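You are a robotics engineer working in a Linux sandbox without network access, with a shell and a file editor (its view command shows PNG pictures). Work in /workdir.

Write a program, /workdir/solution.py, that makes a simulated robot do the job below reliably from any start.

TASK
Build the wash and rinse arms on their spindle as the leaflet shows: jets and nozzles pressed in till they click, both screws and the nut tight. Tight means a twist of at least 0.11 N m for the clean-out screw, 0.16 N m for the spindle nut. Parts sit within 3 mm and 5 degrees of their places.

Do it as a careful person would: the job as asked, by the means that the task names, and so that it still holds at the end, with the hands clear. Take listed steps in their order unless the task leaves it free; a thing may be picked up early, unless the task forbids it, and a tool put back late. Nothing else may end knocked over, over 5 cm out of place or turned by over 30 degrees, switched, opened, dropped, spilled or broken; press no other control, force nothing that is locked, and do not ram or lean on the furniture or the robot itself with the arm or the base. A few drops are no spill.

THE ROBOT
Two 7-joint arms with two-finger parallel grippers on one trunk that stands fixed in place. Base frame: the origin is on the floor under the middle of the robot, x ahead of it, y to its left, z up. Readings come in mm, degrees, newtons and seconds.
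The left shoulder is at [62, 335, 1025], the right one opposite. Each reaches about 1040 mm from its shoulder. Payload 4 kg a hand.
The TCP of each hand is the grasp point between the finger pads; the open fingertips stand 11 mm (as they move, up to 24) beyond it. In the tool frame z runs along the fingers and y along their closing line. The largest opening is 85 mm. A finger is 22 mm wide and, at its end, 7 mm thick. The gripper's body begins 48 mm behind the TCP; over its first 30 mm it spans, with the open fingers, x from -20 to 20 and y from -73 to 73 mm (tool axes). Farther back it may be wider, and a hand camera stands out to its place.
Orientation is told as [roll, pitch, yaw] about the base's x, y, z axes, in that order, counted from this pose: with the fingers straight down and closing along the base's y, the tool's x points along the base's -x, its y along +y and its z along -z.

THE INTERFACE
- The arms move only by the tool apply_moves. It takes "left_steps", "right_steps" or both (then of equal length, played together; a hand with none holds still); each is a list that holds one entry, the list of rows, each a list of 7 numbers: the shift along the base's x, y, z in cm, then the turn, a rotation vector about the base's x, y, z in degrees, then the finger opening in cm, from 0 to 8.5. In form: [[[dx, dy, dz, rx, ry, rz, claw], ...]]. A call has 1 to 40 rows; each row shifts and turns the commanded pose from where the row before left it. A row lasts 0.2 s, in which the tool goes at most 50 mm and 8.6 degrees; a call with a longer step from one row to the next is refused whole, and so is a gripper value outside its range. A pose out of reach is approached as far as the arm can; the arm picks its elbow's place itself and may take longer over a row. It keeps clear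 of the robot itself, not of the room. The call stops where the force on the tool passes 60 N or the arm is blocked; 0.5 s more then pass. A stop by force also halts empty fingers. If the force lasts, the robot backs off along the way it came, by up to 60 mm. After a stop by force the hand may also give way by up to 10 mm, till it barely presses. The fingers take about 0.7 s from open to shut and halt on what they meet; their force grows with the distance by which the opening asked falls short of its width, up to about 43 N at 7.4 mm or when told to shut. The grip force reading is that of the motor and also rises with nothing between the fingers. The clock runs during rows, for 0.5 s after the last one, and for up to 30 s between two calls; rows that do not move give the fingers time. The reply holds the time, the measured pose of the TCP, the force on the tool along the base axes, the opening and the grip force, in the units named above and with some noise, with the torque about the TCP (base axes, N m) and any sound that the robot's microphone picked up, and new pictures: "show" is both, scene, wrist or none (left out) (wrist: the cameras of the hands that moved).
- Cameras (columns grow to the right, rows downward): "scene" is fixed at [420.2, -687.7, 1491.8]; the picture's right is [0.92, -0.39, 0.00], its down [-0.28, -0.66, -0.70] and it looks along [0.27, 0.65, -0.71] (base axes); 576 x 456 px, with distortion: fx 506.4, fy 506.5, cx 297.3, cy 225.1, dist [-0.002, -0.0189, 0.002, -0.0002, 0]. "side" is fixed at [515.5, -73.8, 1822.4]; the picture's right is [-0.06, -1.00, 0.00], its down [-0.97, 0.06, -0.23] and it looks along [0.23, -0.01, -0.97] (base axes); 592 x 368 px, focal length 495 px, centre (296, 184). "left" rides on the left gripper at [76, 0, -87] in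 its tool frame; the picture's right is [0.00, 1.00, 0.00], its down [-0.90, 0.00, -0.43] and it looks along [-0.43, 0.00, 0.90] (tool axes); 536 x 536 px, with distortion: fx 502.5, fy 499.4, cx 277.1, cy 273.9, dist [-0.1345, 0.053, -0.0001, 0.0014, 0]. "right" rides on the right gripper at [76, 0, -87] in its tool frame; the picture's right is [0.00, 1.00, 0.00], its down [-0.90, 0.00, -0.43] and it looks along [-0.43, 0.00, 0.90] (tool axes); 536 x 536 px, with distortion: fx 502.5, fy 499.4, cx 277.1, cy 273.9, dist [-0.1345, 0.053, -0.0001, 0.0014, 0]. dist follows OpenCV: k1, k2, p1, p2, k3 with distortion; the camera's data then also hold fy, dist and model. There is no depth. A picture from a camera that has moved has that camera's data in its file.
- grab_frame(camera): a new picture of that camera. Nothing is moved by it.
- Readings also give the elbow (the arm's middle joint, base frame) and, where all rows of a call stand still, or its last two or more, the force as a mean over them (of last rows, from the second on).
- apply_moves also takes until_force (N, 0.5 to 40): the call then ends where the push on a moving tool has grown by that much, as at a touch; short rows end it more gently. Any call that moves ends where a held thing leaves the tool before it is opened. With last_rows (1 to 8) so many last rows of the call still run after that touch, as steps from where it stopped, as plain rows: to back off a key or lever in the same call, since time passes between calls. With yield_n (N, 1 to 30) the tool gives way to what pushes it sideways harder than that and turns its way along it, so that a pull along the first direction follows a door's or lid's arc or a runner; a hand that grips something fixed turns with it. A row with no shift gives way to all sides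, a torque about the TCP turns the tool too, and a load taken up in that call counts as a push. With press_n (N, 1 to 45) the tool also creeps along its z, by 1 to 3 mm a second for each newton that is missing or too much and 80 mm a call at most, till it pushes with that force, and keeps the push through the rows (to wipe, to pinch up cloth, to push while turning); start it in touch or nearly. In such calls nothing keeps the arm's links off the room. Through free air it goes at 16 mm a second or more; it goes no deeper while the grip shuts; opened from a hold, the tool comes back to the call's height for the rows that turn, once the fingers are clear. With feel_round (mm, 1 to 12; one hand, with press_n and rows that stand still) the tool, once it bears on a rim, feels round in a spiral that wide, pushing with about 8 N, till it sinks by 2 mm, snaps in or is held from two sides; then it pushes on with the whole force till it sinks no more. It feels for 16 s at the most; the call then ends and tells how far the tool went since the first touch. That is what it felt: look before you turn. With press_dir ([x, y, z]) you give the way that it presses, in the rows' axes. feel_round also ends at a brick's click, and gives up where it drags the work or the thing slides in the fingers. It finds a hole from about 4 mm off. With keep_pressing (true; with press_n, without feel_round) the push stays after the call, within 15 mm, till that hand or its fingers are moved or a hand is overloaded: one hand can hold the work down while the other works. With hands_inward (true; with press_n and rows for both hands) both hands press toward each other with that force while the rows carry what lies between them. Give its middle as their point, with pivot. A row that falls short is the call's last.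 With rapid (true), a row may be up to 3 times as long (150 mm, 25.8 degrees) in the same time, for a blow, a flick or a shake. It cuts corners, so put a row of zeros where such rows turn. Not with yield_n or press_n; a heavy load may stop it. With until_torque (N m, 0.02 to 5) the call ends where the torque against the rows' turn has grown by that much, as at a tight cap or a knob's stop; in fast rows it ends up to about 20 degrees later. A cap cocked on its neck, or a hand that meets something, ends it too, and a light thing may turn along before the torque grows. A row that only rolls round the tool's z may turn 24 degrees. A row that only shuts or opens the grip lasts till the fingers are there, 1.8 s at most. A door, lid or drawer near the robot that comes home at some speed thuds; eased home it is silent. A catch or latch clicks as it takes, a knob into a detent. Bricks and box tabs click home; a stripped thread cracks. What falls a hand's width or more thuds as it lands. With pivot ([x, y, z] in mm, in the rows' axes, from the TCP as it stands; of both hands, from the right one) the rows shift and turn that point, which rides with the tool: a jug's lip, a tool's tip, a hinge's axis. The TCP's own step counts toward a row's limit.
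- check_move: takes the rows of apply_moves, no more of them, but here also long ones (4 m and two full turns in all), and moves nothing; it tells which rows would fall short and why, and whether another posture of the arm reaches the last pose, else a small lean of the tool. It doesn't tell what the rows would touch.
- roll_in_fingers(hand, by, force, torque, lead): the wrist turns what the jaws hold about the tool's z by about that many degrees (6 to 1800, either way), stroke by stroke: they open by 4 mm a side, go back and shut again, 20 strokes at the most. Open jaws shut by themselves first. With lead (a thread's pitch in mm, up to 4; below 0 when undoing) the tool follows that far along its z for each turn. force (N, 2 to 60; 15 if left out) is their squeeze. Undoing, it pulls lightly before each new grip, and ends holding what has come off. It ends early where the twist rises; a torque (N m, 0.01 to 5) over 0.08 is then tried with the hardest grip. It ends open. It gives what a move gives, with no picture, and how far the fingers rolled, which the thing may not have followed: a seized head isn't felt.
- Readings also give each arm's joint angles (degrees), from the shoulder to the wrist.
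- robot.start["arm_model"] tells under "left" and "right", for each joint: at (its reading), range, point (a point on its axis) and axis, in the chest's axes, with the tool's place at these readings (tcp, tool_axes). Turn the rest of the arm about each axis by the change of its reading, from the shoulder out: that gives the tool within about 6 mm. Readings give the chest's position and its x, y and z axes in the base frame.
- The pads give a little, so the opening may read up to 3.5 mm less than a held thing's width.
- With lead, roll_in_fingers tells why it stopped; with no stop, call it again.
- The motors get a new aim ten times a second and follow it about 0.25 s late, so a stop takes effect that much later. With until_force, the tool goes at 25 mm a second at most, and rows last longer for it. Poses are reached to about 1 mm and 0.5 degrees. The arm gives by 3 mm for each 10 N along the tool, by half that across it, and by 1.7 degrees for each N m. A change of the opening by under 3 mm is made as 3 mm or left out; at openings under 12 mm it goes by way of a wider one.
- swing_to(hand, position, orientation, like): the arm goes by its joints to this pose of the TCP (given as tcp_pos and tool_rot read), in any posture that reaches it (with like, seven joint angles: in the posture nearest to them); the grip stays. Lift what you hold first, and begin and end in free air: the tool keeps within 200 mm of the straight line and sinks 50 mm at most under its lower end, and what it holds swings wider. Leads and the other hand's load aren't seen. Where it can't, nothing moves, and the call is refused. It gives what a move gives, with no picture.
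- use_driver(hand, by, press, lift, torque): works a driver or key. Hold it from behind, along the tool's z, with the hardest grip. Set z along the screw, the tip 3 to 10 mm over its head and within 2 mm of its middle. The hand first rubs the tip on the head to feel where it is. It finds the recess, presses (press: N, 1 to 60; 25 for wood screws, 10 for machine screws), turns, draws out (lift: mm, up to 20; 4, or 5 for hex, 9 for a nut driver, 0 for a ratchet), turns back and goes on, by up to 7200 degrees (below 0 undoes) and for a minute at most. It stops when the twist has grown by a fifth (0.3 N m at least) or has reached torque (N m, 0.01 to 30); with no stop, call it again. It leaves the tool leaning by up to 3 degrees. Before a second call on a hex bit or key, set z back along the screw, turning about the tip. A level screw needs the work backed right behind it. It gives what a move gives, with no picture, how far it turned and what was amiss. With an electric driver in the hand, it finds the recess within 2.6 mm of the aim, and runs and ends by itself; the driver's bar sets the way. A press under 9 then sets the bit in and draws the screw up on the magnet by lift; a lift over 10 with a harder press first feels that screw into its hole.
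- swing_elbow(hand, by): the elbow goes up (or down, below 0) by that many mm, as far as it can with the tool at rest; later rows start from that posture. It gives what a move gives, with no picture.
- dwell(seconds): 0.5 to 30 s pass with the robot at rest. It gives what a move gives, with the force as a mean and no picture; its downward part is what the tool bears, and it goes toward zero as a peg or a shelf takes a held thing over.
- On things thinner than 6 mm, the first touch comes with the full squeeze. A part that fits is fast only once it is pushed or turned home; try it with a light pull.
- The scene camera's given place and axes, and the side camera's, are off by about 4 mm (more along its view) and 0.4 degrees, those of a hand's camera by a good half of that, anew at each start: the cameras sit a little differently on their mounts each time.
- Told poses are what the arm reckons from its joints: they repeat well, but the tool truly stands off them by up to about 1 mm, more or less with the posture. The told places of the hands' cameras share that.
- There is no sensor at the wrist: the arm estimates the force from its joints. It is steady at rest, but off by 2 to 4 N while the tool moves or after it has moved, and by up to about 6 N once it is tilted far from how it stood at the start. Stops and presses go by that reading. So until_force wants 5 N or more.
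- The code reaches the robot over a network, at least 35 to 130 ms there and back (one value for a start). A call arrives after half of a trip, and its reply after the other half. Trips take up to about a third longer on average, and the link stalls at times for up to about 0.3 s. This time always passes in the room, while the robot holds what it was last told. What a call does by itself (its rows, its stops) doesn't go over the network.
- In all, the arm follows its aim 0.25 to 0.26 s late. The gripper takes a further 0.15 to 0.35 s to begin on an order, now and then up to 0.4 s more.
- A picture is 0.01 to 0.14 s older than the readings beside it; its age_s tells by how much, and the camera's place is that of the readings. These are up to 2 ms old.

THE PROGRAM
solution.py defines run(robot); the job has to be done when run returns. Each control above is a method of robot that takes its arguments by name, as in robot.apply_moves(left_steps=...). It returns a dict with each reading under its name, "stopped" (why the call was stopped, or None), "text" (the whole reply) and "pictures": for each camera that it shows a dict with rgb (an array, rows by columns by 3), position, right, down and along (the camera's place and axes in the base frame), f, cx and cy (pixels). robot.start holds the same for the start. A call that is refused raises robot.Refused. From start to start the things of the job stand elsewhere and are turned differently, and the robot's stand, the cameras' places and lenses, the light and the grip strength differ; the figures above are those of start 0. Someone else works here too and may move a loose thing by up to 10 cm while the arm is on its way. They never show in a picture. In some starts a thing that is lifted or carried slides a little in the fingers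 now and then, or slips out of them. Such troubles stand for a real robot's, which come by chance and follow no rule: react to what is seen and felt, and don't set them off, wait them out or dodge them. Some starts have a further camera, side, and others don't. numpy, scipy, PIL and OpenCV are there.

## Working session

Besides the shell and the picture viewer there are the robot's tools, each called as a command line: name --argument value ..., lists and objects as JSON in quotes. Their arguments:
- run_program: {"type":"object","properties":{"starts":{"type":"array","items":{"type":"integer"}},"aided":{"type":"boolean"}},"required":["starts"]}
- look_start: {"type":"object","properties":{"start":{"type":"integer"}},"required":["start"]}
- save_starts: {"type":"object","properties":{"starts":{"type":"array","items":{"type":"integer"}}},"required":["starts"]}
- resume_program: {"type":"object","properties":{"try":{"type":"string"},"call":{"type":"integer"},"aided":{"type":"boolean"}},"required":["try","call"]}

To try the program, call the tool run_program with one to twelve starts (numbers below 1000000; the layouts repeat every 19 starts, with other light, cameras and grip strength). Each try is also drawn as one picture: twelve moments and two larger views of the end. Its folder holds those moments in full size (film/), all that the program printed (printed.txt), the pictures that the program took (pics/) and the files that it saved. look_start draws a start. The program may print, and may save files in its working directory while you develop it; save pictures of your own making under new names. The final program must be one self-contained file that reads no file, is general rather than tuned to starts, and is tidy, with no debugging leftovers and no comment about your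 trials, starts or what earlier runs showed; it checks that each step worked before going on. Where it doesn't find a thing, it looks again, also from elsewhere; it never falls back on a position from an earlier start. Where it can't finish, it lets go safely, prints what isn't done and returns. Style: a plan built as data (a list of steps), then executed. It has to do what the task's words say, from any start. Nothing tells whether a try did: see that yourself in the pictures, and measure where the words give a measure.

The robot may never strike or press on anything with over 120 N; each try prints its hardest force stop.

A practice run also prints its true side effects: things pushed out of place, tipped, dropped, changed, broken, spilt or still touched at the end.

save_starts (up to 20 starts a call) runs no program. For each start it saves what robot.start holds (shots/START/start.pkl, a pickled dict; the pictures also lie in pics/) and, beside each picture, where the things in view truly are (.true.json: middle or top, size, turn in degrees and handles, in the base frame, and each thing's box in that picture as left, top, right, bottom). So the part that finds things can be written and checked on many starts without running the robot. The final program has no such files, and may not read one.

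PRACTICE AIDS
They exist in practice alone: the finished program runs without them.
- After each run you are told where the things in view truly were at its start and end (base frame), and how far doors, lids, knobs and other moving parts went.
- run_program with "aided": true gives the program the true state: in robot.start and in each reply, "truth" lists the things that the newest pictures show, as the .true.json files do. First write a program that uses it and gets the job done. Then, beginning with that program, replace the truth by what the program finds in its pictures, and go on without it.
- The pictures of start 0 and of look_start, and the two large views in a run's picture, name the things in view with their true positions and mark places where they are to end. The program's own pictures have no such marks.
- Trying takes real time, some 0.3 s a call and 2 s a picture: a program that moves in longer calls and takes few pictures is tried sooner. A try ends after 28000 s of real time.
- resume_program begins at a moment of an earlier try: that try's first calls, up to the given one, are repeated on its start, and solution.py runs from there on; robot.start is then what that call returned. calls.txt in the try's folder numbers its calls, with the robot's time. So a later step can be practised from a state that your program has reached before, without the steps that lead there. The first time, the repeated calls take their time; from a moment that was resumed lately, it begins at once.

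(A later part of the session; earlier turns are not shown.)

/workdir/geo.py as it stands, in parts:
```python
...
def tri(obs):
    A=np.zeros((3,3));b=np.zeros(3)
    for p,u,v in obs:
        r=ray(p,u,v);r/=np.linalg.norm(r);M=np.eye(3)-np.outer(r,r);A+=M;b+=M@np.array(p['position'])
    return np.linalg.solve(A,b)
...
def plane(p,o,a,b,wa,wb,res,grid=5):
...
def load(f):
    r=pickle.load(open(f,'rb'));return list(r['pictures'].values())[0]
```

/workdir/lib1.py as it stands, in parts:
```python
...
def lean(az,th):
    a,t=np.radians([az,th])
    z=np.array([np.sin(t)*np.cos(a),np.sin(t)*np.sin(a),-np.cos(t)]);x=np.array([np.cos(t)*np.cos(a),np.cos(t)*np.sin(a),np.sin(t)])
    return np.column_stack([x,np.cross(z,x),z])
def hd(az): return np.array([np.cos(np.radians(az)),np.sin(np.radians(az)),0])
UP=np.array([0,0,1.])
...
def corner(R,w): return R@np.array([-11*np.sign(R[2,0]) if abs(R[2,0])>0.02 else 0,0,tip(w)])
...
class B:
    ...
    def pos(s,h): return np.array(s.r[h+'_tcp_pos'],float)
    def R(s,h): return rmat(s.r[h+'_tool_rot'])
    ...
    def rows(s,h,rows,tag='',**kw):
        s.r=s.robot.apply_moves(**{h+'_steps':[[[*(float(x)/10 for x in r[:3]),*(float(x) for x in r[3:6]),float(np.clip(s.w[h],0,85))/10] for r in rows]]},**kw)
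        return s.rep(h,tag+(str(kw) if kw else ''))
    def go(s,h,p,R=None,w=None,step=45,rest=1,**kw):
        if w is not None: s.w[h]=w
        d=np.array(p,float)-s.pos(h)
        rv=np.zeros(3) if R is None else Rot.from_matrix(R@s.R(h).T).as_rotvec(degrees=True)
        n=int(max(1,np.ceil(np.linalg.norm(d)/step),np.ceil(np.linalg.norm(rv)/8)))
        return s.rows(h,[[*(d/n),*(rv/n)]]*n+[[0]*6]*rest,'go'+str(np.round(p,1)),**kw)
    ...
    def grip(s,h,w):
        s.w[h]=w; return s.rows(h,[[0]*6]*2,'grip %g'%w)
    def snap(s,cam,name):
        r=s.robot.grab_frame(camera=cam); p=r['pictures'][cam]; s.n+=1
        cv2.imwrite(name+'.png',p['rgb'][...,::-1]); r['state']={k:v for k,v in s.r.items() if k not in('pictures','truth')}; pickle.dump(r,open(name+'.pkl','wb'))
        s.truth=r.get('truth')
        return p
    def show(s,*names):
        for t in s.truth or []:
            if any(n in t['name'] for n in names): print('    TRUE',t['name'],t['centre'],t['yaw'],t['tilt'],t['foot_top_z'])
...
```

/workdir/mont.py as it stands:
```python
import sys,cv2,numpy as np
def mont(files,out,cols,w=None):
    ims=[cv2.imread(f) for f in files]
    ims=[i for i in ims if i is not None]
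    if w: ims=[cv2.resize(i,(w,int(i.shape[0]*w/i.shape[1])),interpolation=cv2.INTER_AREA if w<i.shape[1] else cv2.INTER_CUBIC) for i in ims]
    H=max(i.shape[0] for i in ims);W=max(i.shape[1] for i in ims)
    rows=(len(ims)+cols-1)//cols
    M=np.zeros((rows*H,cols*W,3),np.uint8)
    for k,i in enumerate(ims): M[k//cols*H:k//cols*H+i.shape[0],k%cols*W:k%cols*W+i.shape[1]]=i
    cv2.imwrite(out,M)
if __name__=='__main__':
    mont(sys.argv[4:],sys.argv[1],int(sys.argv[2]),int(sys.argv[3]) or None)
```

View /workdir/v/m.png

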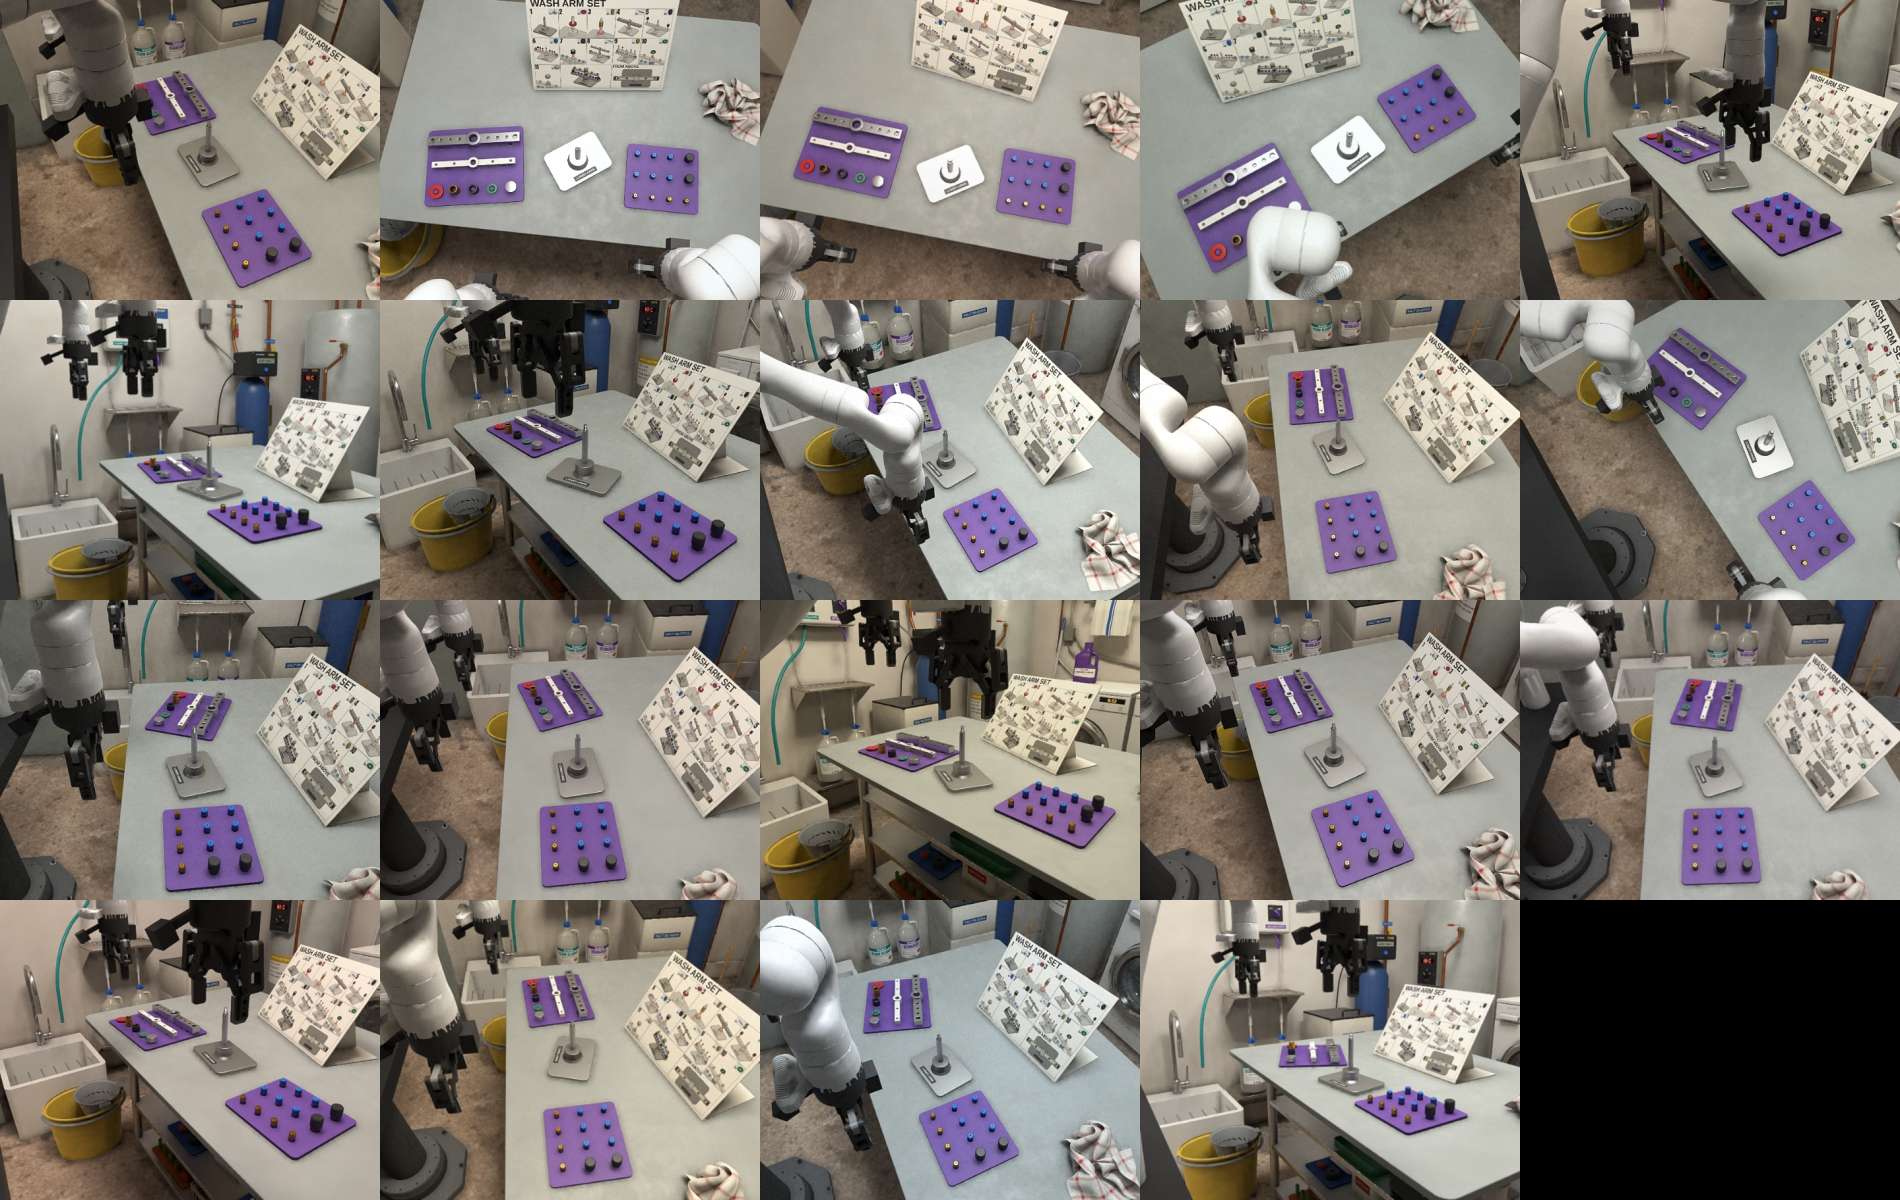

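```bash
cd /workdir && cat > t7.py <<'EOF'
def run(robot):
    b=B(robot); b.n=208
    S=np.array([719.0,-72.7,0])
    b.go('right',[640,-150,960]); b.go('right',[560,-380,1000],lean(10,25),w=85)
    h='left'
    b.go(h,[580,150,1000],lean(-30,35)); b.go(h,[620,230,900],lean(0,35))
    def ring(name,c,D,low,seat,az0,az1,back=0.7,hold=False):
        c=np.array([*c,748.]); R=lean(az0,35)
        P=c+UP*low-hd(az0)*back-corner(R,D)
        b.go(h,P+UP*60,R,w=D+9); b.snap(h,name[:4]+'_0')
        b.go(h,P+UP*25,R,step=20)
        b.go(h,P,R,step=8,until_force=8); b.grip(h,0)
        off=b.R(h).T@(c-b.pos(h))
        b.snap(h,name[:4]+'_1')
        b.go(h,P+UP*30,step=15); b.rows(h,[[0]*6]*3,'weigh')
        R1=lean(az1,35); Q=S+UP*915-R1@off
        b.go(h,[P[0]-20,P[1]-20,Q[2]],R)
        b.go(h,Q,R1); b.go(h,Q-UP*7,R1,step=3); b.snap(h,name[:4]+'_2'); b.show(name)
        if hold: return off,R1
        b.go(h,S+UP*890-R1@off,step=4,until_force=8);
        b.go(h,S+UP*(seat-3)-R1@off,step=4,until_force=8); b.snap('scene',name[:4]+'_4'); b.snap(h,name[:4]+'_5'); b.show(name,'stand')
        print('bottom',b.pos(h)+b.R(h)@off)
        b.grip(h,D+10)
        b.go(h,b.pos(h)-hd(az1)*25+UP*40,step=25); b.go(h,[*b.pos(h)[:2],970]); b.snap(h,name[:4]+'_6'); b.show(name,'stand')
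    ring('arm spacer',(634,245),28,6,829,0,-30)
    ring('rinse arm',(714,245),32,8,851,75,-15,back=1)
    b.go(h,[620,200,980],lean(-10,35),w=85)
    b.go(h,[620,135,830],lean(0,35)); b.snap(h,'nut_a')
    b.go(h,[560,135,790],lean(0,70)); b.snap(h,'nut_b')
    b.go(h,[600,135,950],lean(0,35))
    b.go('right',S+[-110,-40,940],lean(20,20)); b.snap('right','ra'); b.show('arm')
EOF
cat lib1.py t7.py > solution.py
```

```text
(no output)
```

resume_program --try "008_start0" --call 208 --aided true

```text
start 0: the program ran to its end; ended at 446 s after 52 calls; force stops 0; side effects: none; picture: runs/009_start0/film.png
truly, at the start (base frame, mm): spindle stand middle [719.0, -73.0, 820.0], turned -85.0 degrees; thrust washer middle [633.0, 357.0, 752.0], turned -90.0 degrees; bearing bush middle [634.0, 299.0, 765.0], turned -90.0 degrees; wash arm middle [788.0, 246.0, 764.0], turned -90.0 degrees; arm spacer middle [634.0, 245.0, 759.0], turned -90.0 degrees; rinse arm middle [714.0, 245.0, 760.0], turned -90.0 degrees; top washer middle [634.0, 191.0, 752.0], turned -90.0 degrees; clean-out screw middle [790.0, -420.0, 765.0], turned -90.0 degrees; clean-out screw middle [725.0, -420.0, 765.0], turned -90.0 degrees; wash jet middle [790.0, -265.0, 759.0], turned -90.0 degrees; wash jet middle [790.0, -315.0, 759.0], turned -90.0 degrees; wash jet middle [790.0, -365.0, 759.0], turned -90.0 degrees; wash jet middle [725.0, -265.0, 759.0], turned -90.0 degrees; wash jet middle [725.0, -315.0, 759.0], turned -90.0 degrees; wash jet middle [725.0, -365.0, 759.0], turned -90.0 degrees; rinse nozzle middle [660.0, -265.0, 758.0], turned -90.0 degrees
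truly, at the end (base frame, mm): spindle stand middle [719.0, -73.0, 820.0], turned -85.0 degrees; thrust washer middle [719.0, -73.0, 790.0], turned -121.0 degrees; bearing bush middle [719.0, -73.0, 812.0], turned -137.0 degrees; wash arm middle [720.0, -73.0, 811.0], turned -167.0 degrees; arm spacer middle [719.0, -73.0, 840.0], turned -122.0 degrees; rinse arm middle [719.0, -73.0, 863.0], turned 180.0 degrees; top washer middle [634.0, 192.0, 752.0], turned -90.0 degrees; clean-out screw middle [789.0, -420.0, 765.0], turned -90.0 degrees; clean-out screw middle [597.0, -101.0, 827.0], turned -96.0 degrees; wash jet middle [790.0, -265.0, 759.0], turned -90.0 degrees; wash jet middle [790.0, -315.0, 759.0], turned -90.0 degrees; wash jet middle [790.0, -365.0, 759.0], turned -90.0 degrees; wash jet middle [622.0, -95.0, 824.0], turned -89.0 degrees; wash jet middle [650.0, -89.0, 824.0], turned -90.0 degrees; wash jet middle [677.0, -83.0, 824.0], turned -88.0 degrees; rinse nozzle middle [660.0, -265.0, 758.0], turned -90.0 degrees
 [0.21, -0.2, 0.17] w 30.8 42.7 t 417.9  
240 l weigh -> [712.1, 239.0, 811.5] [-0.3, 34.9, -105.1] F [1.0, -0.7, -3.3] T [0.22, -0.21, 0.17] w 30.8 42.7 t 419.1  
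241 l go[692.5 219.6 949.3] -> [693.0, 219.9, 949.1] [0.1, 35.0, -104.8] F [-2.1, -1.6, -3.9] T [0.49, -0.52, 0.11] w 30.8 42.9 t 420.7  
242 l go[714.5 -71.9 949.3] -> [714.5, -72.4, 948.8] [0.1, 35.0, 165.2] F [-1.5, 2.5, -2.7] T [-0.29, -0.44, 0.13] w 30.8 43.1 t 423.9  
243 l go[714.5 -71.9 942.3] -> [714.3, -71.7, 942.0] [0.1, 35.0, 164.8] F [-1.5, 0.6, -0.9] T [0.01, -0.44, 0.34] w 30.8 42.3 t 425.3  
    TRUE rinse arm [720.0, -71.0, 920.0] 180.0 1 [908.0, 933.0]
245 l go[714.5 -71.9 924.3]{'until_force': 8} -> [714.5, -71.6, 924.3] [0.1, 35.0, 164.8] F [-1.1, 0.5, 0.7] T [-0.03, -0.16, 0.24] w 30.8 42.8 t 427.2  
246 l go[714.5 -71.9 882.3]{'until_force': 8} -> [713.5, -73.4, 884.7] [0.3, 35.1, 164.7] F [-1.7, -2.6, 4.7] T [0.12, 0.0, 0.38] w 30.8 42.9 t 430.2  
    TRUE spindle stand [719.0, -73.0, 820.0] -85.0 0 [740.0, 900.0]
    TRUE rinse arm [719.0, -73.0, 863.0] 180.0 1 [851.0, 876.0]
bottom [718.03099063 -74.35816265 850.41221722]
249 l grip 42 -> [714.3, -71.5, 882.8] [0.3, 35.1, 164.7] F [-0.9, 1.0, -1.3] T [0.0, -0.36, 0.19] w 42.0 0.1 t 431.8  
250 l go[690.2 -65.  922.8] -> [690.1, -65.4, 922.9] [0.3, 35.1, 164.7] F [1.0, 0.9, -0.4] T [-0.05, -0.03, 0.01] w 42.0 0.0 t 433.0  
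251 l go[690.1 -65.4 970. ] -> [690.4, -65.5, 970.6] [0.3, 35.1, 164.7] F [-1.5, 0.2, -0.9] T [-0.07, -0.33, 0.04] w 42.0 0.1 t 434.2  
    TRUE spindle stand [719.0, -73.0, 820.0] -85.0 0 [740.0, 900.0]
    TRUE rinse arm [719.0, -73.0, 863.0] 180.0 0 [851.0, 875.0]
253 l go[620 200 980] -> [619.0, 199.5, 979.9] [-0.4, 35.1, 169.9] F [0.5, -0.5, -1.6] T [0.06, -0.24, -0.02] w 85.0 0.0 t 436.5  
254 l go[620 135 830] -> [620.3, 135.0, 829.4] [0.1, 35.0, -179.9] F [0.7, 1.6, 0.2] T [-0.26, 0.09, 0.02] w 85.0 0.0 t 438.1  
256 l go[560 135 790] -> [559.3, 135.6, 790.3] [-0.1, 70.1, 180.0] F [-0.2, -0.3, -2.7] T [0.15, -0.6, 0.26] w 85.0 0.0 t 440.1  
258 l go[600 135 950] -> [600.3, 135.2, 949.8] [0.1, 35.0, -179.9] F [-1.8, 0.9, -2.9] T [-0.06, -0.54, -0.15] w 85.0 0.0 t 442.6  
259 r go[ 609.  -112.7  940. ] -> [609.6, -113.4, 940.4] [0.2, 20.0, -159.8] F [0.5, -2.0, 0.2] T [0.24, 0.0, 0.02] w 85.0 0.0 t 445.5  
    TRUE wash arm [720.0, -73.0, 811.0] -167.0 0 [795.0, 828.0]
    TRUE arm spacer [719.0, -73.0, 840.0] -122.0 0 [829.0, 851.0]
    TRUE rinse arm [719.0, -73.0, 863.0] 180.0 0 [851.0, 875.0]
```

```bash
cd /workdir; R=runs/009_start0; head -40 $R/printed.txt | cut -c1-250; python3 mont.py v/m.png 4 450 $R/arm\ _0.png $R/arm\ _2.png $R/rins_0.png $R/rins_1.png $R/rins_2.png $R/nut_a.png $R/nut_b.png $R/ra.png
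```

```text
209 r go[ 640 -150  960] -> [639.8, -150.2, 959.9] [-0.2, 0.0, -163.4] F [-0.4, -0.1, 0.3] T [-0.04, -0.07, -0.06] w 26.2 0.1 t 380.6  
210 r go[ 560 -380 1000] -> [560.2, -380.1, 1000.4] [0.0, 25.0, -169.9] F [0.3, -1.3, -0.3] T [0.23, 0.0, 0.12] w 85.0 0.2 t 382.6  
211 l go[ 580  150 1000] -> [580.0, 149.8, 1000.5] [0.2, 34.9, 150.0] F [-1.5, 1.9, -1.6] T [-0.3, -0.24, 0.01] w 85.0 0.1 t 385.1  
212 l go[620 230 900] -> [620.7, 229.9, 900.2] [-0.1, 35.2, 179.8] F [-0.2, 2.0, -1.0] T [-0.19, -0.23, -0.13] w 85.0 0.1 t 386.7  
213 l go[628.4 245.  840.1] -> [627.7, 245.2, 839.4] [0.0, 34.8, -179.7] F [-1.0, 0.8, -0.1] T [-0.02, -0.15, -0.03] w 37.4 0.1 t 388.4  
215 l go[628.4 245.  805.1] -> [628.7, 245.2, 805.3] [0.1, 34.8, -179.7] F [-0.2, 0.7, -0.4] T [0.01, -0.02, 0.06] w 37.4 0.1 t 389.6  
216 l go[628.4 245.  780.1]{'until_force': 8} -> [628.0, 245.1, 780.0] [-0.2, 35.5, 179.6] F [-0.4, 0.1, -0.8] T [0.1, -0.27, 0.2] w 37.4 0.0 t 391.4  
217 l grip 0 -> [628.1, 245.0, 780.3] [-0.2, 35.5, 179.6] F [-0.5, 0.3, -0.6] T [0.05, -0.29, 0.18] w 28.0 42.5 t 392.8  
219 l go[628.4 245.  810.1] -> [628.5, 245.0, 810.0] [-0.3, 35.5, 179.6] F [-0.7, 1.3, -2.3] T [-0.04, -0.35, -0.13] w 28.0 43.2 t 394.1  
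220 l weigh -> [628.5, 244.9, 810.0] [-0.3, 35.5, 179.6] F [-0.7, 1.3, -2.4] T [-0.06, -0.35, -0.14] w 28.0 43.0 t 395.3  
221 l go[608.4 225.  947.4] -> [608.3, 225.5, 947.9] [0.1, 34.8, -179.8] F [-0.7, -0.4, -2.1] T [0.14, -0.4, 0.24] w 28.0 42.2 t 396.9  
222 l go[714.2 -69.8 947.4] -> [714.0, -71.3, 946.8] [0.3, 35.2, 150.0] F [-0.5, 2.0, -3.5] T [-0.34, -0.37, -0.05] w 28.0 43.0 t 399.1  
223 l go[714.2 -69.8 940.4] -> [714.7, -68.8, 940.3] [-0.4, 35.1, 149.7] F [-1.0, 0.7, -1.2] T [0.05, -0.33, 0.18] w 28.0 43.2 t 400.5  
    TRUE arm spacer [721.0, -70.0, 919.0] -120.0 0 [908.0, 930.0]
225 l go[714.2 -69.8 922.4]{'until_force': 8} -> [713.9, -69.8, 922.1] [-0.3, 35.1, 149.7] F [-0.1, 3.2, -1.9] T [-0.26, -0.3, -0.24] w 28.0 42.6 t 402.4  
226 l go[714.2 -69.8 858.4]{'until_force': 8} -> [712.7, -71.9, 896.4] [-0.3, 35.0, 149.7] F [-1.5, -2.9, -3.2] T [0.02, -0.5, 0.15] w 28.0 43.0 t 404.6 stopped in row 8 (left hand): the force on the tool changed by as much as was asked; the commande
    TRUE spindle stand [719.0, -73.0, 820.0] -85.0 0 [740.0, 900.0]
    TRUE arm spacer [719.0, -73.0, 875.0] -120.0 1 [864.0, 886.0]
bottom [717.5972482  -74.6539324  864.04984055]
229 l grip 38 -> [714.1, -69.8, 898.3] [-0.3, 35.0, 149.7] F [-0.8, 0.2, -1.9] T [0.1, -0.47, 0.05] w 37.4 0.1 t 406.1  
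230 l go[692.4 -57.3 938.3] -> [691.8, -57.8, 938.7] [-0.3, 35.0, 149.7] F [0.2, 2.2, -4.0] T [-0.36, -0.45, -0.07] w 37.4 0.0 t 407.3  
231 l go[691.8 -57.8 970. ] -> [692.4, -57.8, 970.0] [-0.3, 35.0, 149.7] F [-0.3, -1.3, -1.7] T [0.24, -0.31, 0.08] w 37.4 0.1 t 408.5  
    TRUE spindle stand [719.0, -73.0, 820.0] -85.0 0 [740.0, 900.0]
    TRUE arm spacer [719.0, -73.0, 840.0] -122.0 0 [829.0, 851.0]
233 l go[712.5 239.6 841.8] -> [711.6, 238.8, 840.4] [-0.1, 34.9, -105.0] F [-2.9, 1.4, -2.2] T [0.1, -0.51, -0.15] w 40.9 0.1 t 412.2  
235 l go[712.5 239.6 806.8] -> [712.6, 239.7, 807.0] [0.3, 34.9, -104.9] F [-1.3, -0.6, 0.1] T [0.03, -0.28, 0.02] w 40.9 0.0 t 413.5  
236 l go[712.5 239.6 781.8]{'until_force': 8} -> [713.4, 240.6, 782.0] [-0.3, 35.0, -105.2] F [-0.9, 1.2, 0.7] T [-0.15, -0.21, 0.19] w 40.9 0.2 t 415.3  
237 l grip 0 -> [713.4, 240.5, 782.3] [-0.3, 34.9, -105.1] F [-0.7, 1.2, 0.9] T [-0.14, -0.21, 0.23] w 30.8 42.8 t 416.6  
239 l go[712.5 239.6 811.8] -> [712.2, 239.1, 811.6] [-0.3, 34.9, -105.1] F [1.0, -0.7, -3.3] T [0.21, -0.2, 0.17] w 30.8 42.7 t 417.9  
240 l weigh -> [712.1, 239.0, 811.5] [-0.3, 34.9, -105.1] F [1.0, -0.7, -3.3] T [0.22, -0.21, 0.17] w 30.8 42.7 t 419.1  
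241 l go[692.5 219.6 949.3] -> [693.0, 219.9, 949.1] [0.1, 35.0, -104.8] F [-2.1, -1.6, -3.9] T [0.49, -0.52, 0.11] w 30.8 42.9 t 420.7  
242 l go[714.5 -71.9 949.3] -> [714.5, -72.4, 948.8] [0.1, 35.0, 165.2] F [-1.5, 2.5, -2.7] T [-0.29, -0.44, 0.13] w 30.8 43.1 t 423.9  
243 l go[714.5 -71.9 942.3] -> [714.3, -71.7, 942.0] [0.1, 35.0, 164.8] F [-1.5, 0.6, -0.9] T [0.01, -0.44, 0.34] w 30.8 42.3 t 425.3  
    TRUE rinse arm [720.0, -71.0, 920.0] 180.0 1 [908.0, 933.0]
245 l go[714.5 -71.9 924.3]{'until_force': 8} -> [714.5, -71.6, 924.3] [0.1, 35.0, 164.8] F [-1.1, 0.5, 0.7] T [-0.03, -0.16, 0.24] w 30.8 42.8 t 427.2  
246 l go[714.5 -71.9 882.3]{'until_force': 8} -> [713.5, -73.4, 884.7] [0.3, 35.1, 164.7] F [-1.7, -2.6, 4.7] T [0.12, 0.0, 0.38] w 30.8 42.9 t 430.2  
    TRUE spindle stand [719.0, -73.0, 820.0] -85.0 0 [740.0, 900.0]
    TRUE rinse arm [719.0, -73.0, 863.0] 180.0 1 [851.0, 876.0]
bottom [718.03099063 -74.35816265 850.41221722]
249 l grip 42 -> [714.3, -71.5, 882.8] [0.3, 35.1, 164.7] F [-0.9, 1.0, -1.3] T [0.0, -0.36, 0.19] w 42.0 0.1 t 431.8  
```

View /workdir/v/m.png

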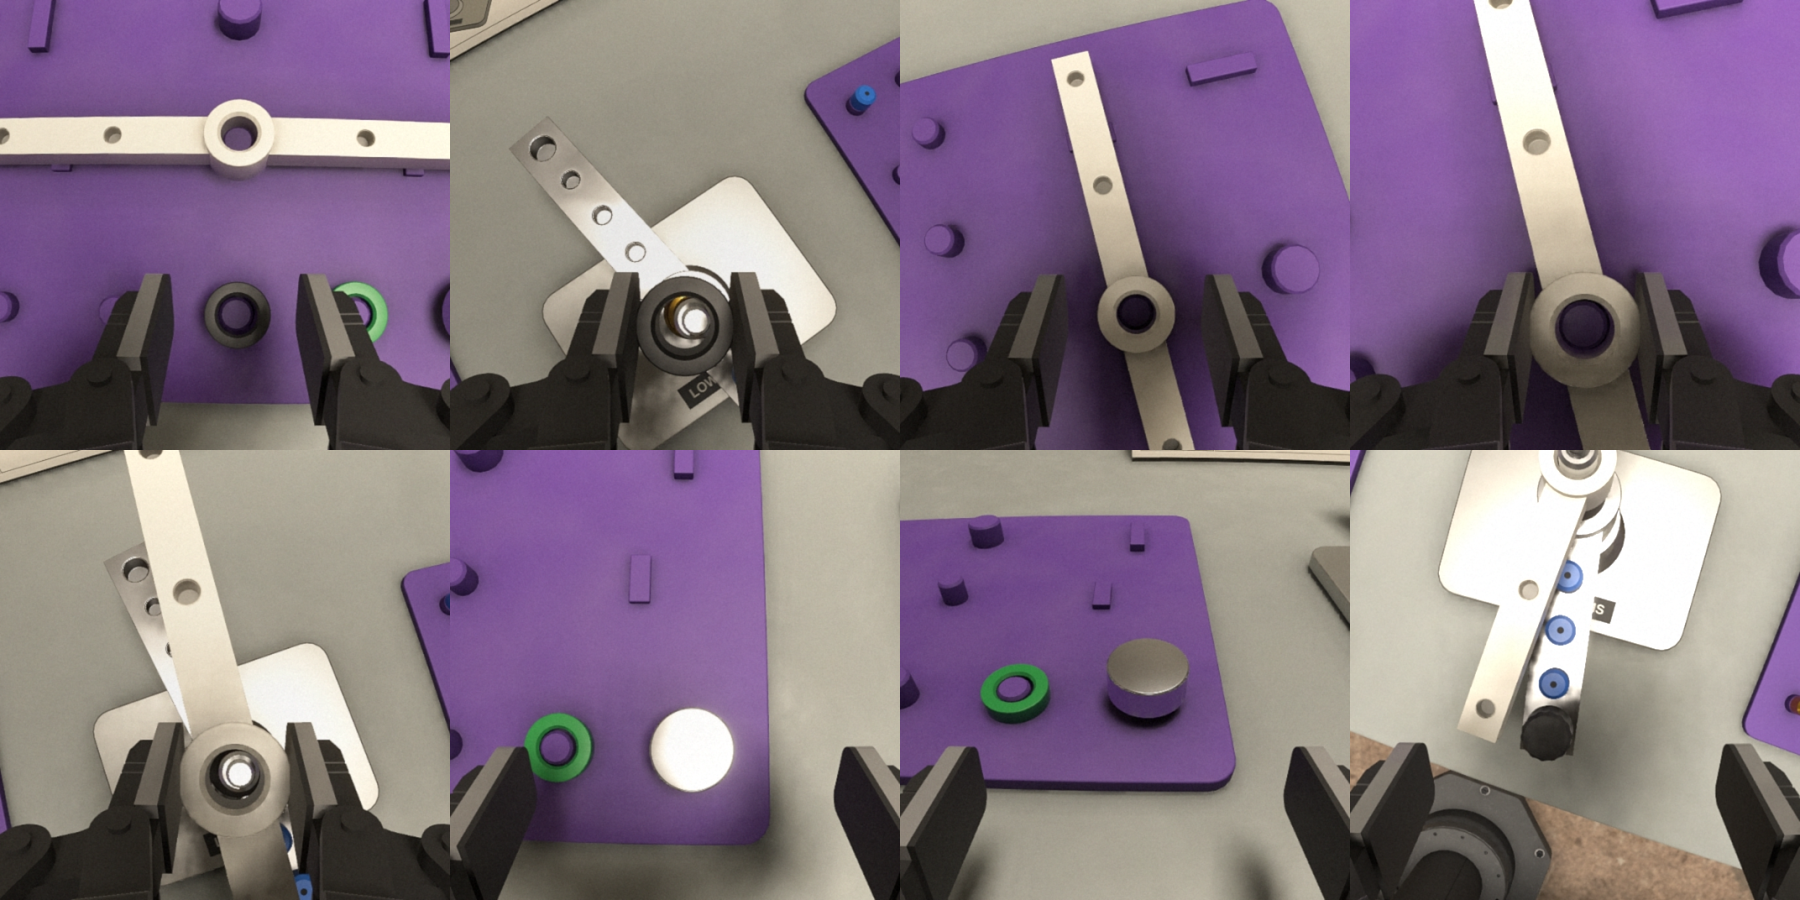

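```bash
cd /workdir && cat > /tmp/a.py <<'EOF'
import sys; sys.path.insert(0,'/workdir')
from geo import *
a=load('runs/009_start0/nut_a.pkl'); b=load('runs/009_start0/nut_b.pkl')
s=536/450
print(tri([(a,(692-450)*s,(750-450)*s),(b,(1147-900)*s,(664-450)*s)]))
print(tri([(a,(556-450)*s,(747-450)*s),(b,(1015-900)*s,(688-450)*s)]))
i1=plane(b,[634,135,765],[0,-1,0],[0,0,-1],30,25,0.1)
i2=plane(a,[634,135,772],[0,-1,0],[-1,0,0],30,25,0.1)
cv2.imwrite('v/m.png',np.hstack([i1,i2]))
EOF
python3 /tmp/a.py; tail -3 runs/009_start0/calls.txt
```

```text
[632.37622218 129.67415563 769.00955957]
[633.42648321 189.83801582 753.29036118]
258 442.6 s apply_moves
259 445.5 s apply_moves
260 445.6 s grab_frame
```

View /workdir/v/m.png

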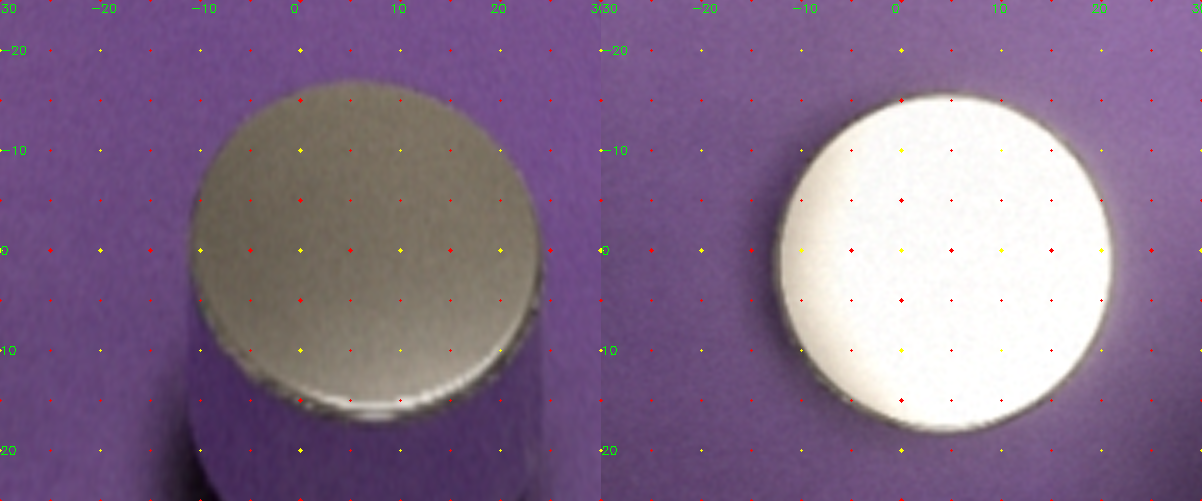

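```bash
cd /workdir && cat > t8.py <<'EOF'
def run(robot):
    b=B(robot); b.n=260; h='right'
    S=np.array([719.0,-72.9,0])
    def show():
        for t in b.truth:
            if t['name'] in('rinse arm','wash arm','top washer') or (t['name']=='rinse nozzle' and t['centre'][2]>790): print('    TRUE',t['name'],t['centre'],t['yaw'],t['tilt'],t['foot_top_z'])
    R=lean(20,0)
    def at(a,z): return S+hd(a)*100+UP*z-R@[0,0,24]
    b.go(h,at(160,900),R,w=0); b.go(h,at(160,862),R,step=20,until_force=8)
    pts=[at(a,862) for a in np.arange(160,188.1,2)]
    b.rows(h,[[*d,0,0,0] for d in np.diff(pts,axis=0)],'sweep',until_force=12)
    b.go(h,b.pos(h)+[0,4,40]); b.go(h,S+[-110,-40,940],lean(20,20),w=60); b.snap(h,'ra'); show()
    print(b.r['text'])
    yaw=[t for t in b.truth if t['name']=='rinse arm'][0]['yaw']
    for k,(c,rad) in enumerate([((660,-265),112),((660,-315),58)]):
        c=np.array([*c,768.])+[0.3,-0.3,0]
        b.go(h,c+UP*180,R,w=24)
        b.go(h,c+UP*50,R); b.snap(h,f'n{k}_a'); b.go(h,c+UP*(24.7-7),R,step=6); b.grip(h,0); 
        off=c-b.pos(h); print('off',off)
        b.go(h,c+UP*40,step=10); b.go(h,c+UP*180); b.snap(h,f'n{k}_0')
        H=S+rad*hd(yaw)-off*[1,1,0]
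        b.go(h,H+UP*935,R); b.go(h,H+UP*922,R,step=3); b.snap(h,f'n{k}_1')
        b.go(h,H+UP*914,R,step=2)
        b.go(h,H+UP*897,R,step=2,until_force=5); b.snap(h,f'n{k}_3'); show()
        b.grip(h,22); b.go(h,b.pos(h)+UP*20);  b.snap(h,f'n{k}_4'); b.grip(h,0)
        b.go(h,H+UP*890,R,step=3,until_force=5)
        for f in (15,25,35,45):
            r=b.rows(h,[[0]*6]*5,press_n=f)
            if 'heard' in r['text']: break
        b.go(h,b.pos(h)+UP*20,step=4); b.go(h,H+UP*920)
        b.go(h,H+UP*890,R,step=3,until_force=5); b.go(h,H+UP*935); b.snap(h,f'n{k}_5'); show()
        yaw=[t for t in b.truth if t['name']=='rinse arm'][0]['yaw']
    b.go(h,[560,-380,1000],lean(10,25),w=85)
    h='left'
    def ring(name,c,D,low,seat,az0,az1,back=0.7,hold=False):
        c=np.array([*c,748.]); R=lean(az0,35)
        P=c+UP*low-hd(az0)*back-corner(R,D)
        b.go(h,P+UP*60,R,w=D+9); b.snap(h,name[:4]+'_0')
        b.go(h,P+UP*25,R,step=20)
        b.go(h,P,R,step=8,until_force=8); b.grip(h,0)
        off=b.R(h).T@(c-b.pos(h))
        b.snap(h,name[:4]+'_1')
        b.go(h,P+UP*30,step=15); b.rows(h,[[0]*6]*3,'weigh')
        R1=lean(az1,35); Q=S+UP*915-R1@off
        b.go(h,[P[0]-20,P[1]-20,Q[2]],R)
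        b.go(h,Q,R1); b.go(h,Q-UP*7,R1,step=3); b.snap(h,name[:4]+'_2'); b.show(name)
        if hold: return off,R1
        b.go(h,S+UP*890-R1@off,step=4,until_force=8);
        b.go(h,S+UP*(seat-3)-R1@off,step=4,until_force=8); b.snap(h,name[:4]+'_5'); b.show(name,'stand')
        print('bottom',b.pos(h)+b.R(h)@off)
        b.grip(h,D+10)
        b.go(h,b.pos(h)-hd(az1)*25+UP*40,step=25); b.go(h,[*b.pos(h)[:2],970]); b.snap(h,name[:4]+'_6'); b.show(name,'stand')
    ring('top washer',(634,191.5),30,1.5,875,0,-30)
    off,R1=ring('nut_',(633.3,131.3),36,9,883,0,0,hold=True)
    b.go('right',S+[-50,-130,900],lean(70,65)); b.snap('right','nutside0')
    b.go(h,S+UP*880-R1@off,step=2,until_force=6); print('bottom',b.pos(h)+b.R(h)@off,'off',off); b.snap('right','nutside1')
EOF
cat lib1.py t8.py > solution.py
```

```text
(no output)
```

resume_program --try "009_start0" --call 260 --aided true

```text
start 0: the program ran to its end; ended at 574 s after 98 calls; force stops 0; side effects: wash arms nut is still touched; picture: runs/010_start0/film.png
truly, at the start (base frame, mm): spindle stand middle [719.0, -73.0, 820.0], turned -85.0 degrees; thrust washer middle [633.0, 357.0, 752.0], turned -90.0 degrees; bearing bush middle [634.0, 299.0, 765.0], turned -90.0 degrees; wash arm middle [788.0, 246.0, 764.0], turned -90.0 degrees; arm spacer middle [634.0, 245.0, 759.0], turned -90.0 degrees; rinse arm middle [714.0, 245.0, 760.0], turned -90.0 degrees; top washer middle [634.0, 191.0, 752.0], turned -90.0 degrees; clean-out screw middle [790.0, -420.0, 765.0], turned -90.0 degrees; clean-out screw middle [725.0, -420.0, 765.0], turned -90.0 degrees; wash jet middle [790.0, -265.0, 759.0], turned -90.0 degrees; wash jet middle [790.0, -315.0, 759.0],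 turned -90.0 degrees; wash jet middle [790.0, -365.0, 759.0], turned -90.0 degrees; wash jet middle [725.0, -265.0, 759.0], turned -90.0 degrees; wash jet middle [725.0, -315.0, 759.0], turned -90.0 degrees; wash jet middle [725.0, -365.0, 759.0], turned -90.0 degrees; rinse nozzle middle [660.0, -265.0, 758.0], turned -90.0 degrees
truly, at the end (base frame, mm): spindle stand middle [719.0, -73.0, 820.0], turned -85.0 degrees; thrust washer middle [719.0, -73.0, 790.0], turned -122.0 degrees; bearing bush middle [719.0, -73.0, 812.0], turned -140.0 degrees; wash arm middle [720.0, -74.0, 811.0], turned -172.0 degrees; arm spacer middle [719.0, -73.0, 840.0], turned -123.0 degrees; rinse arm middle [719.0, -73.0, 863.0], turned -146.0 degrees; top washer middle [719.0, -73.0, 879.0], turned -120.0 degrees; clean-out screw middle [790.0, -420.0, 765.0], turned -90.0 degrees; clean-out screw middle [595.0, -92.0, 827.0], turned -100.0 degrees; wash jet middle [790.0, -265.0, 759.0], turned -90.0 degrees; wash jet middle [790.0, -315.0, 759.0], turned -90.0 degrees; wash jet middle [790.0, -365.0, 759.0], turned -90.0 degrees; wash jet middle [621.0, -88.0, 824.0], turned -94.0 degrees; wash jet middle [648.0, -84.0, 824.0], turned -94.0 degrees; wash jet middle [676.0, -80.0, 824.0], turned -92.0 degrees; rinse nozzle middle [599.0, -97.0, 747.0], turned -125.0 degrees
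 820.0] -85.0 0 [740.0, 900.0]
    TRUE top washer [719.0, -73.0, 879.0] -120.0 0 [875.0, 883.0]
bottom [718.43004654 -74.3642896  875.12526512]
339 l grip 40 -> [713.0, -72.0, 903.1] [-0.4, 35.0, 149.8] F [-0.9, 0.7, 0.0] T [0.03, -0.3, -0.09] w 40.9 0.1 t 552.3  
340 l go[691.3 -59.5 943.1] -> [692.3, -58.2, 941.1] [-0.4, 35.0, 149.8] F [0.7, 2.4, -3.5] T [-0.4, -0.39, -0.18] w 40.9 0.0 t 553.5  
341 l go[692.3 -58.2 970. ] -> [692.2, -58.8, 969.8] [-0.4, 35.0, 149.8] F [-0.3, 0.7, -2.6] T [-0.11, -0.27, -0.02] w 40.9 0.1 t 554.5  
    TRUE spindle stand [719.0, -73.0, 820.0] -85.0 0 [740.0, 900.0]
    TRUE top washer [719.0, -73.0, 879.0] -120.0 0 [875.0, 883.0]
343 l go[628.2 131.3 842.4] -> [628.7, 132.0, 842.5] [0.3, 34.9, -179.9] F [-0.3, -0.4, -1.9] T [0.0, -0.35, 0.19] w 44.8 0.0 t 556.6  
345 l go[628.2 131.3 807.4] -> [627.7, 131.5, 807.1] [-0.2, 35.0, 179.9] F [-0.4, 0.6, -2.7] T [0.03, -0.33, 0.03] w 44.8 0.1 t 557.9  
346 l go[628.2 131.3 782.4]{'until_force': 8} -> [628.3, 131.4, 782.0] [-0.2, 35.0, 179.9] F [-2.0, 1.1, 0.7] T [-0.08, -0.14, 0.09] w 44.8 0.1 t 559.7  
347 l grip 0 -> [628.2, 131.4, 782.1] [-0.2, 35.0, 179.9] F [-2.4, 0.7, 0.6] T [-0.01, -0.2, 0.13] w 33.9 42.8 t 561.3  
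349 l go[628.2 131.3 812.4] -> [628.5, 130.7, 812.9] [-0.2, 35.0, 179.9] F [-1.2, 0.2, -3.1] T [0.28, -0.22, -0.03] w 33.9 42.9 t 562.8  
350 l weigh -> [628.4, 131.0, 812.6] [-0.2, 35.0, 179.9] F [-1.3, 0.2, -3.1] T [0.29, -0.24, -0.01] w 33.9 42.6 t 564.0  
351 l go[608.2 111.3 949.1] -> [607.8, 111.6, 949.6] [0.1, 35.0, 180.0] F [-1.1, 1.5, -4.6] T [-0.1, -0.48, -0.08] w 33.9 42.7 t 565.6  
352 l go[713.9 -72.7 949.1] -> [714.6, -73.4, 948.2] [0.0, 35.0, -179.9] F [-1.1, 1.8, -3.5] T [-0.23, -0.4, -0.07] w 33.9 42.6 t 567.4  
353 l go[713.9 -72.7 942.1] -> [714.0, -72.4, 942.8] [0.0, 35.0, -179.9] F [-0.7, 0.0, -2.2] T [0.03, -0.27, 0.13] w 33.9 43.0 t 568.8  
355 r go[ 669.  -202.9  900. ] -> [668.9, -202.7, 899.9] [0.8, 64.8, -109.0] F [3.7, -1.1, -1.1] T [0.01, 0.08, 0.28] w 84.7 0.2 t 571.5  
357 l go[713.9 -72.7 914.1]{'until_force': 6} -> [713.5, -73.4, 934.0] [0.1, 35.0, -179.9] F [-1.5, -0.7, -1.1] T [0.07, -0.2, 0.18] w 33.9 43.5 t 573.8 stopped in row 7 (left hand): the force on the tool changed by as much as was asked; the commanded pose now lies on the row's line, as far along as the tool got stopped in row 7 (left hand): the force on the tool changed 
bottom [718.60008378 -73.64377005 899.90073723] off [-15.38114445   0.19881411  30.85791419]
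```

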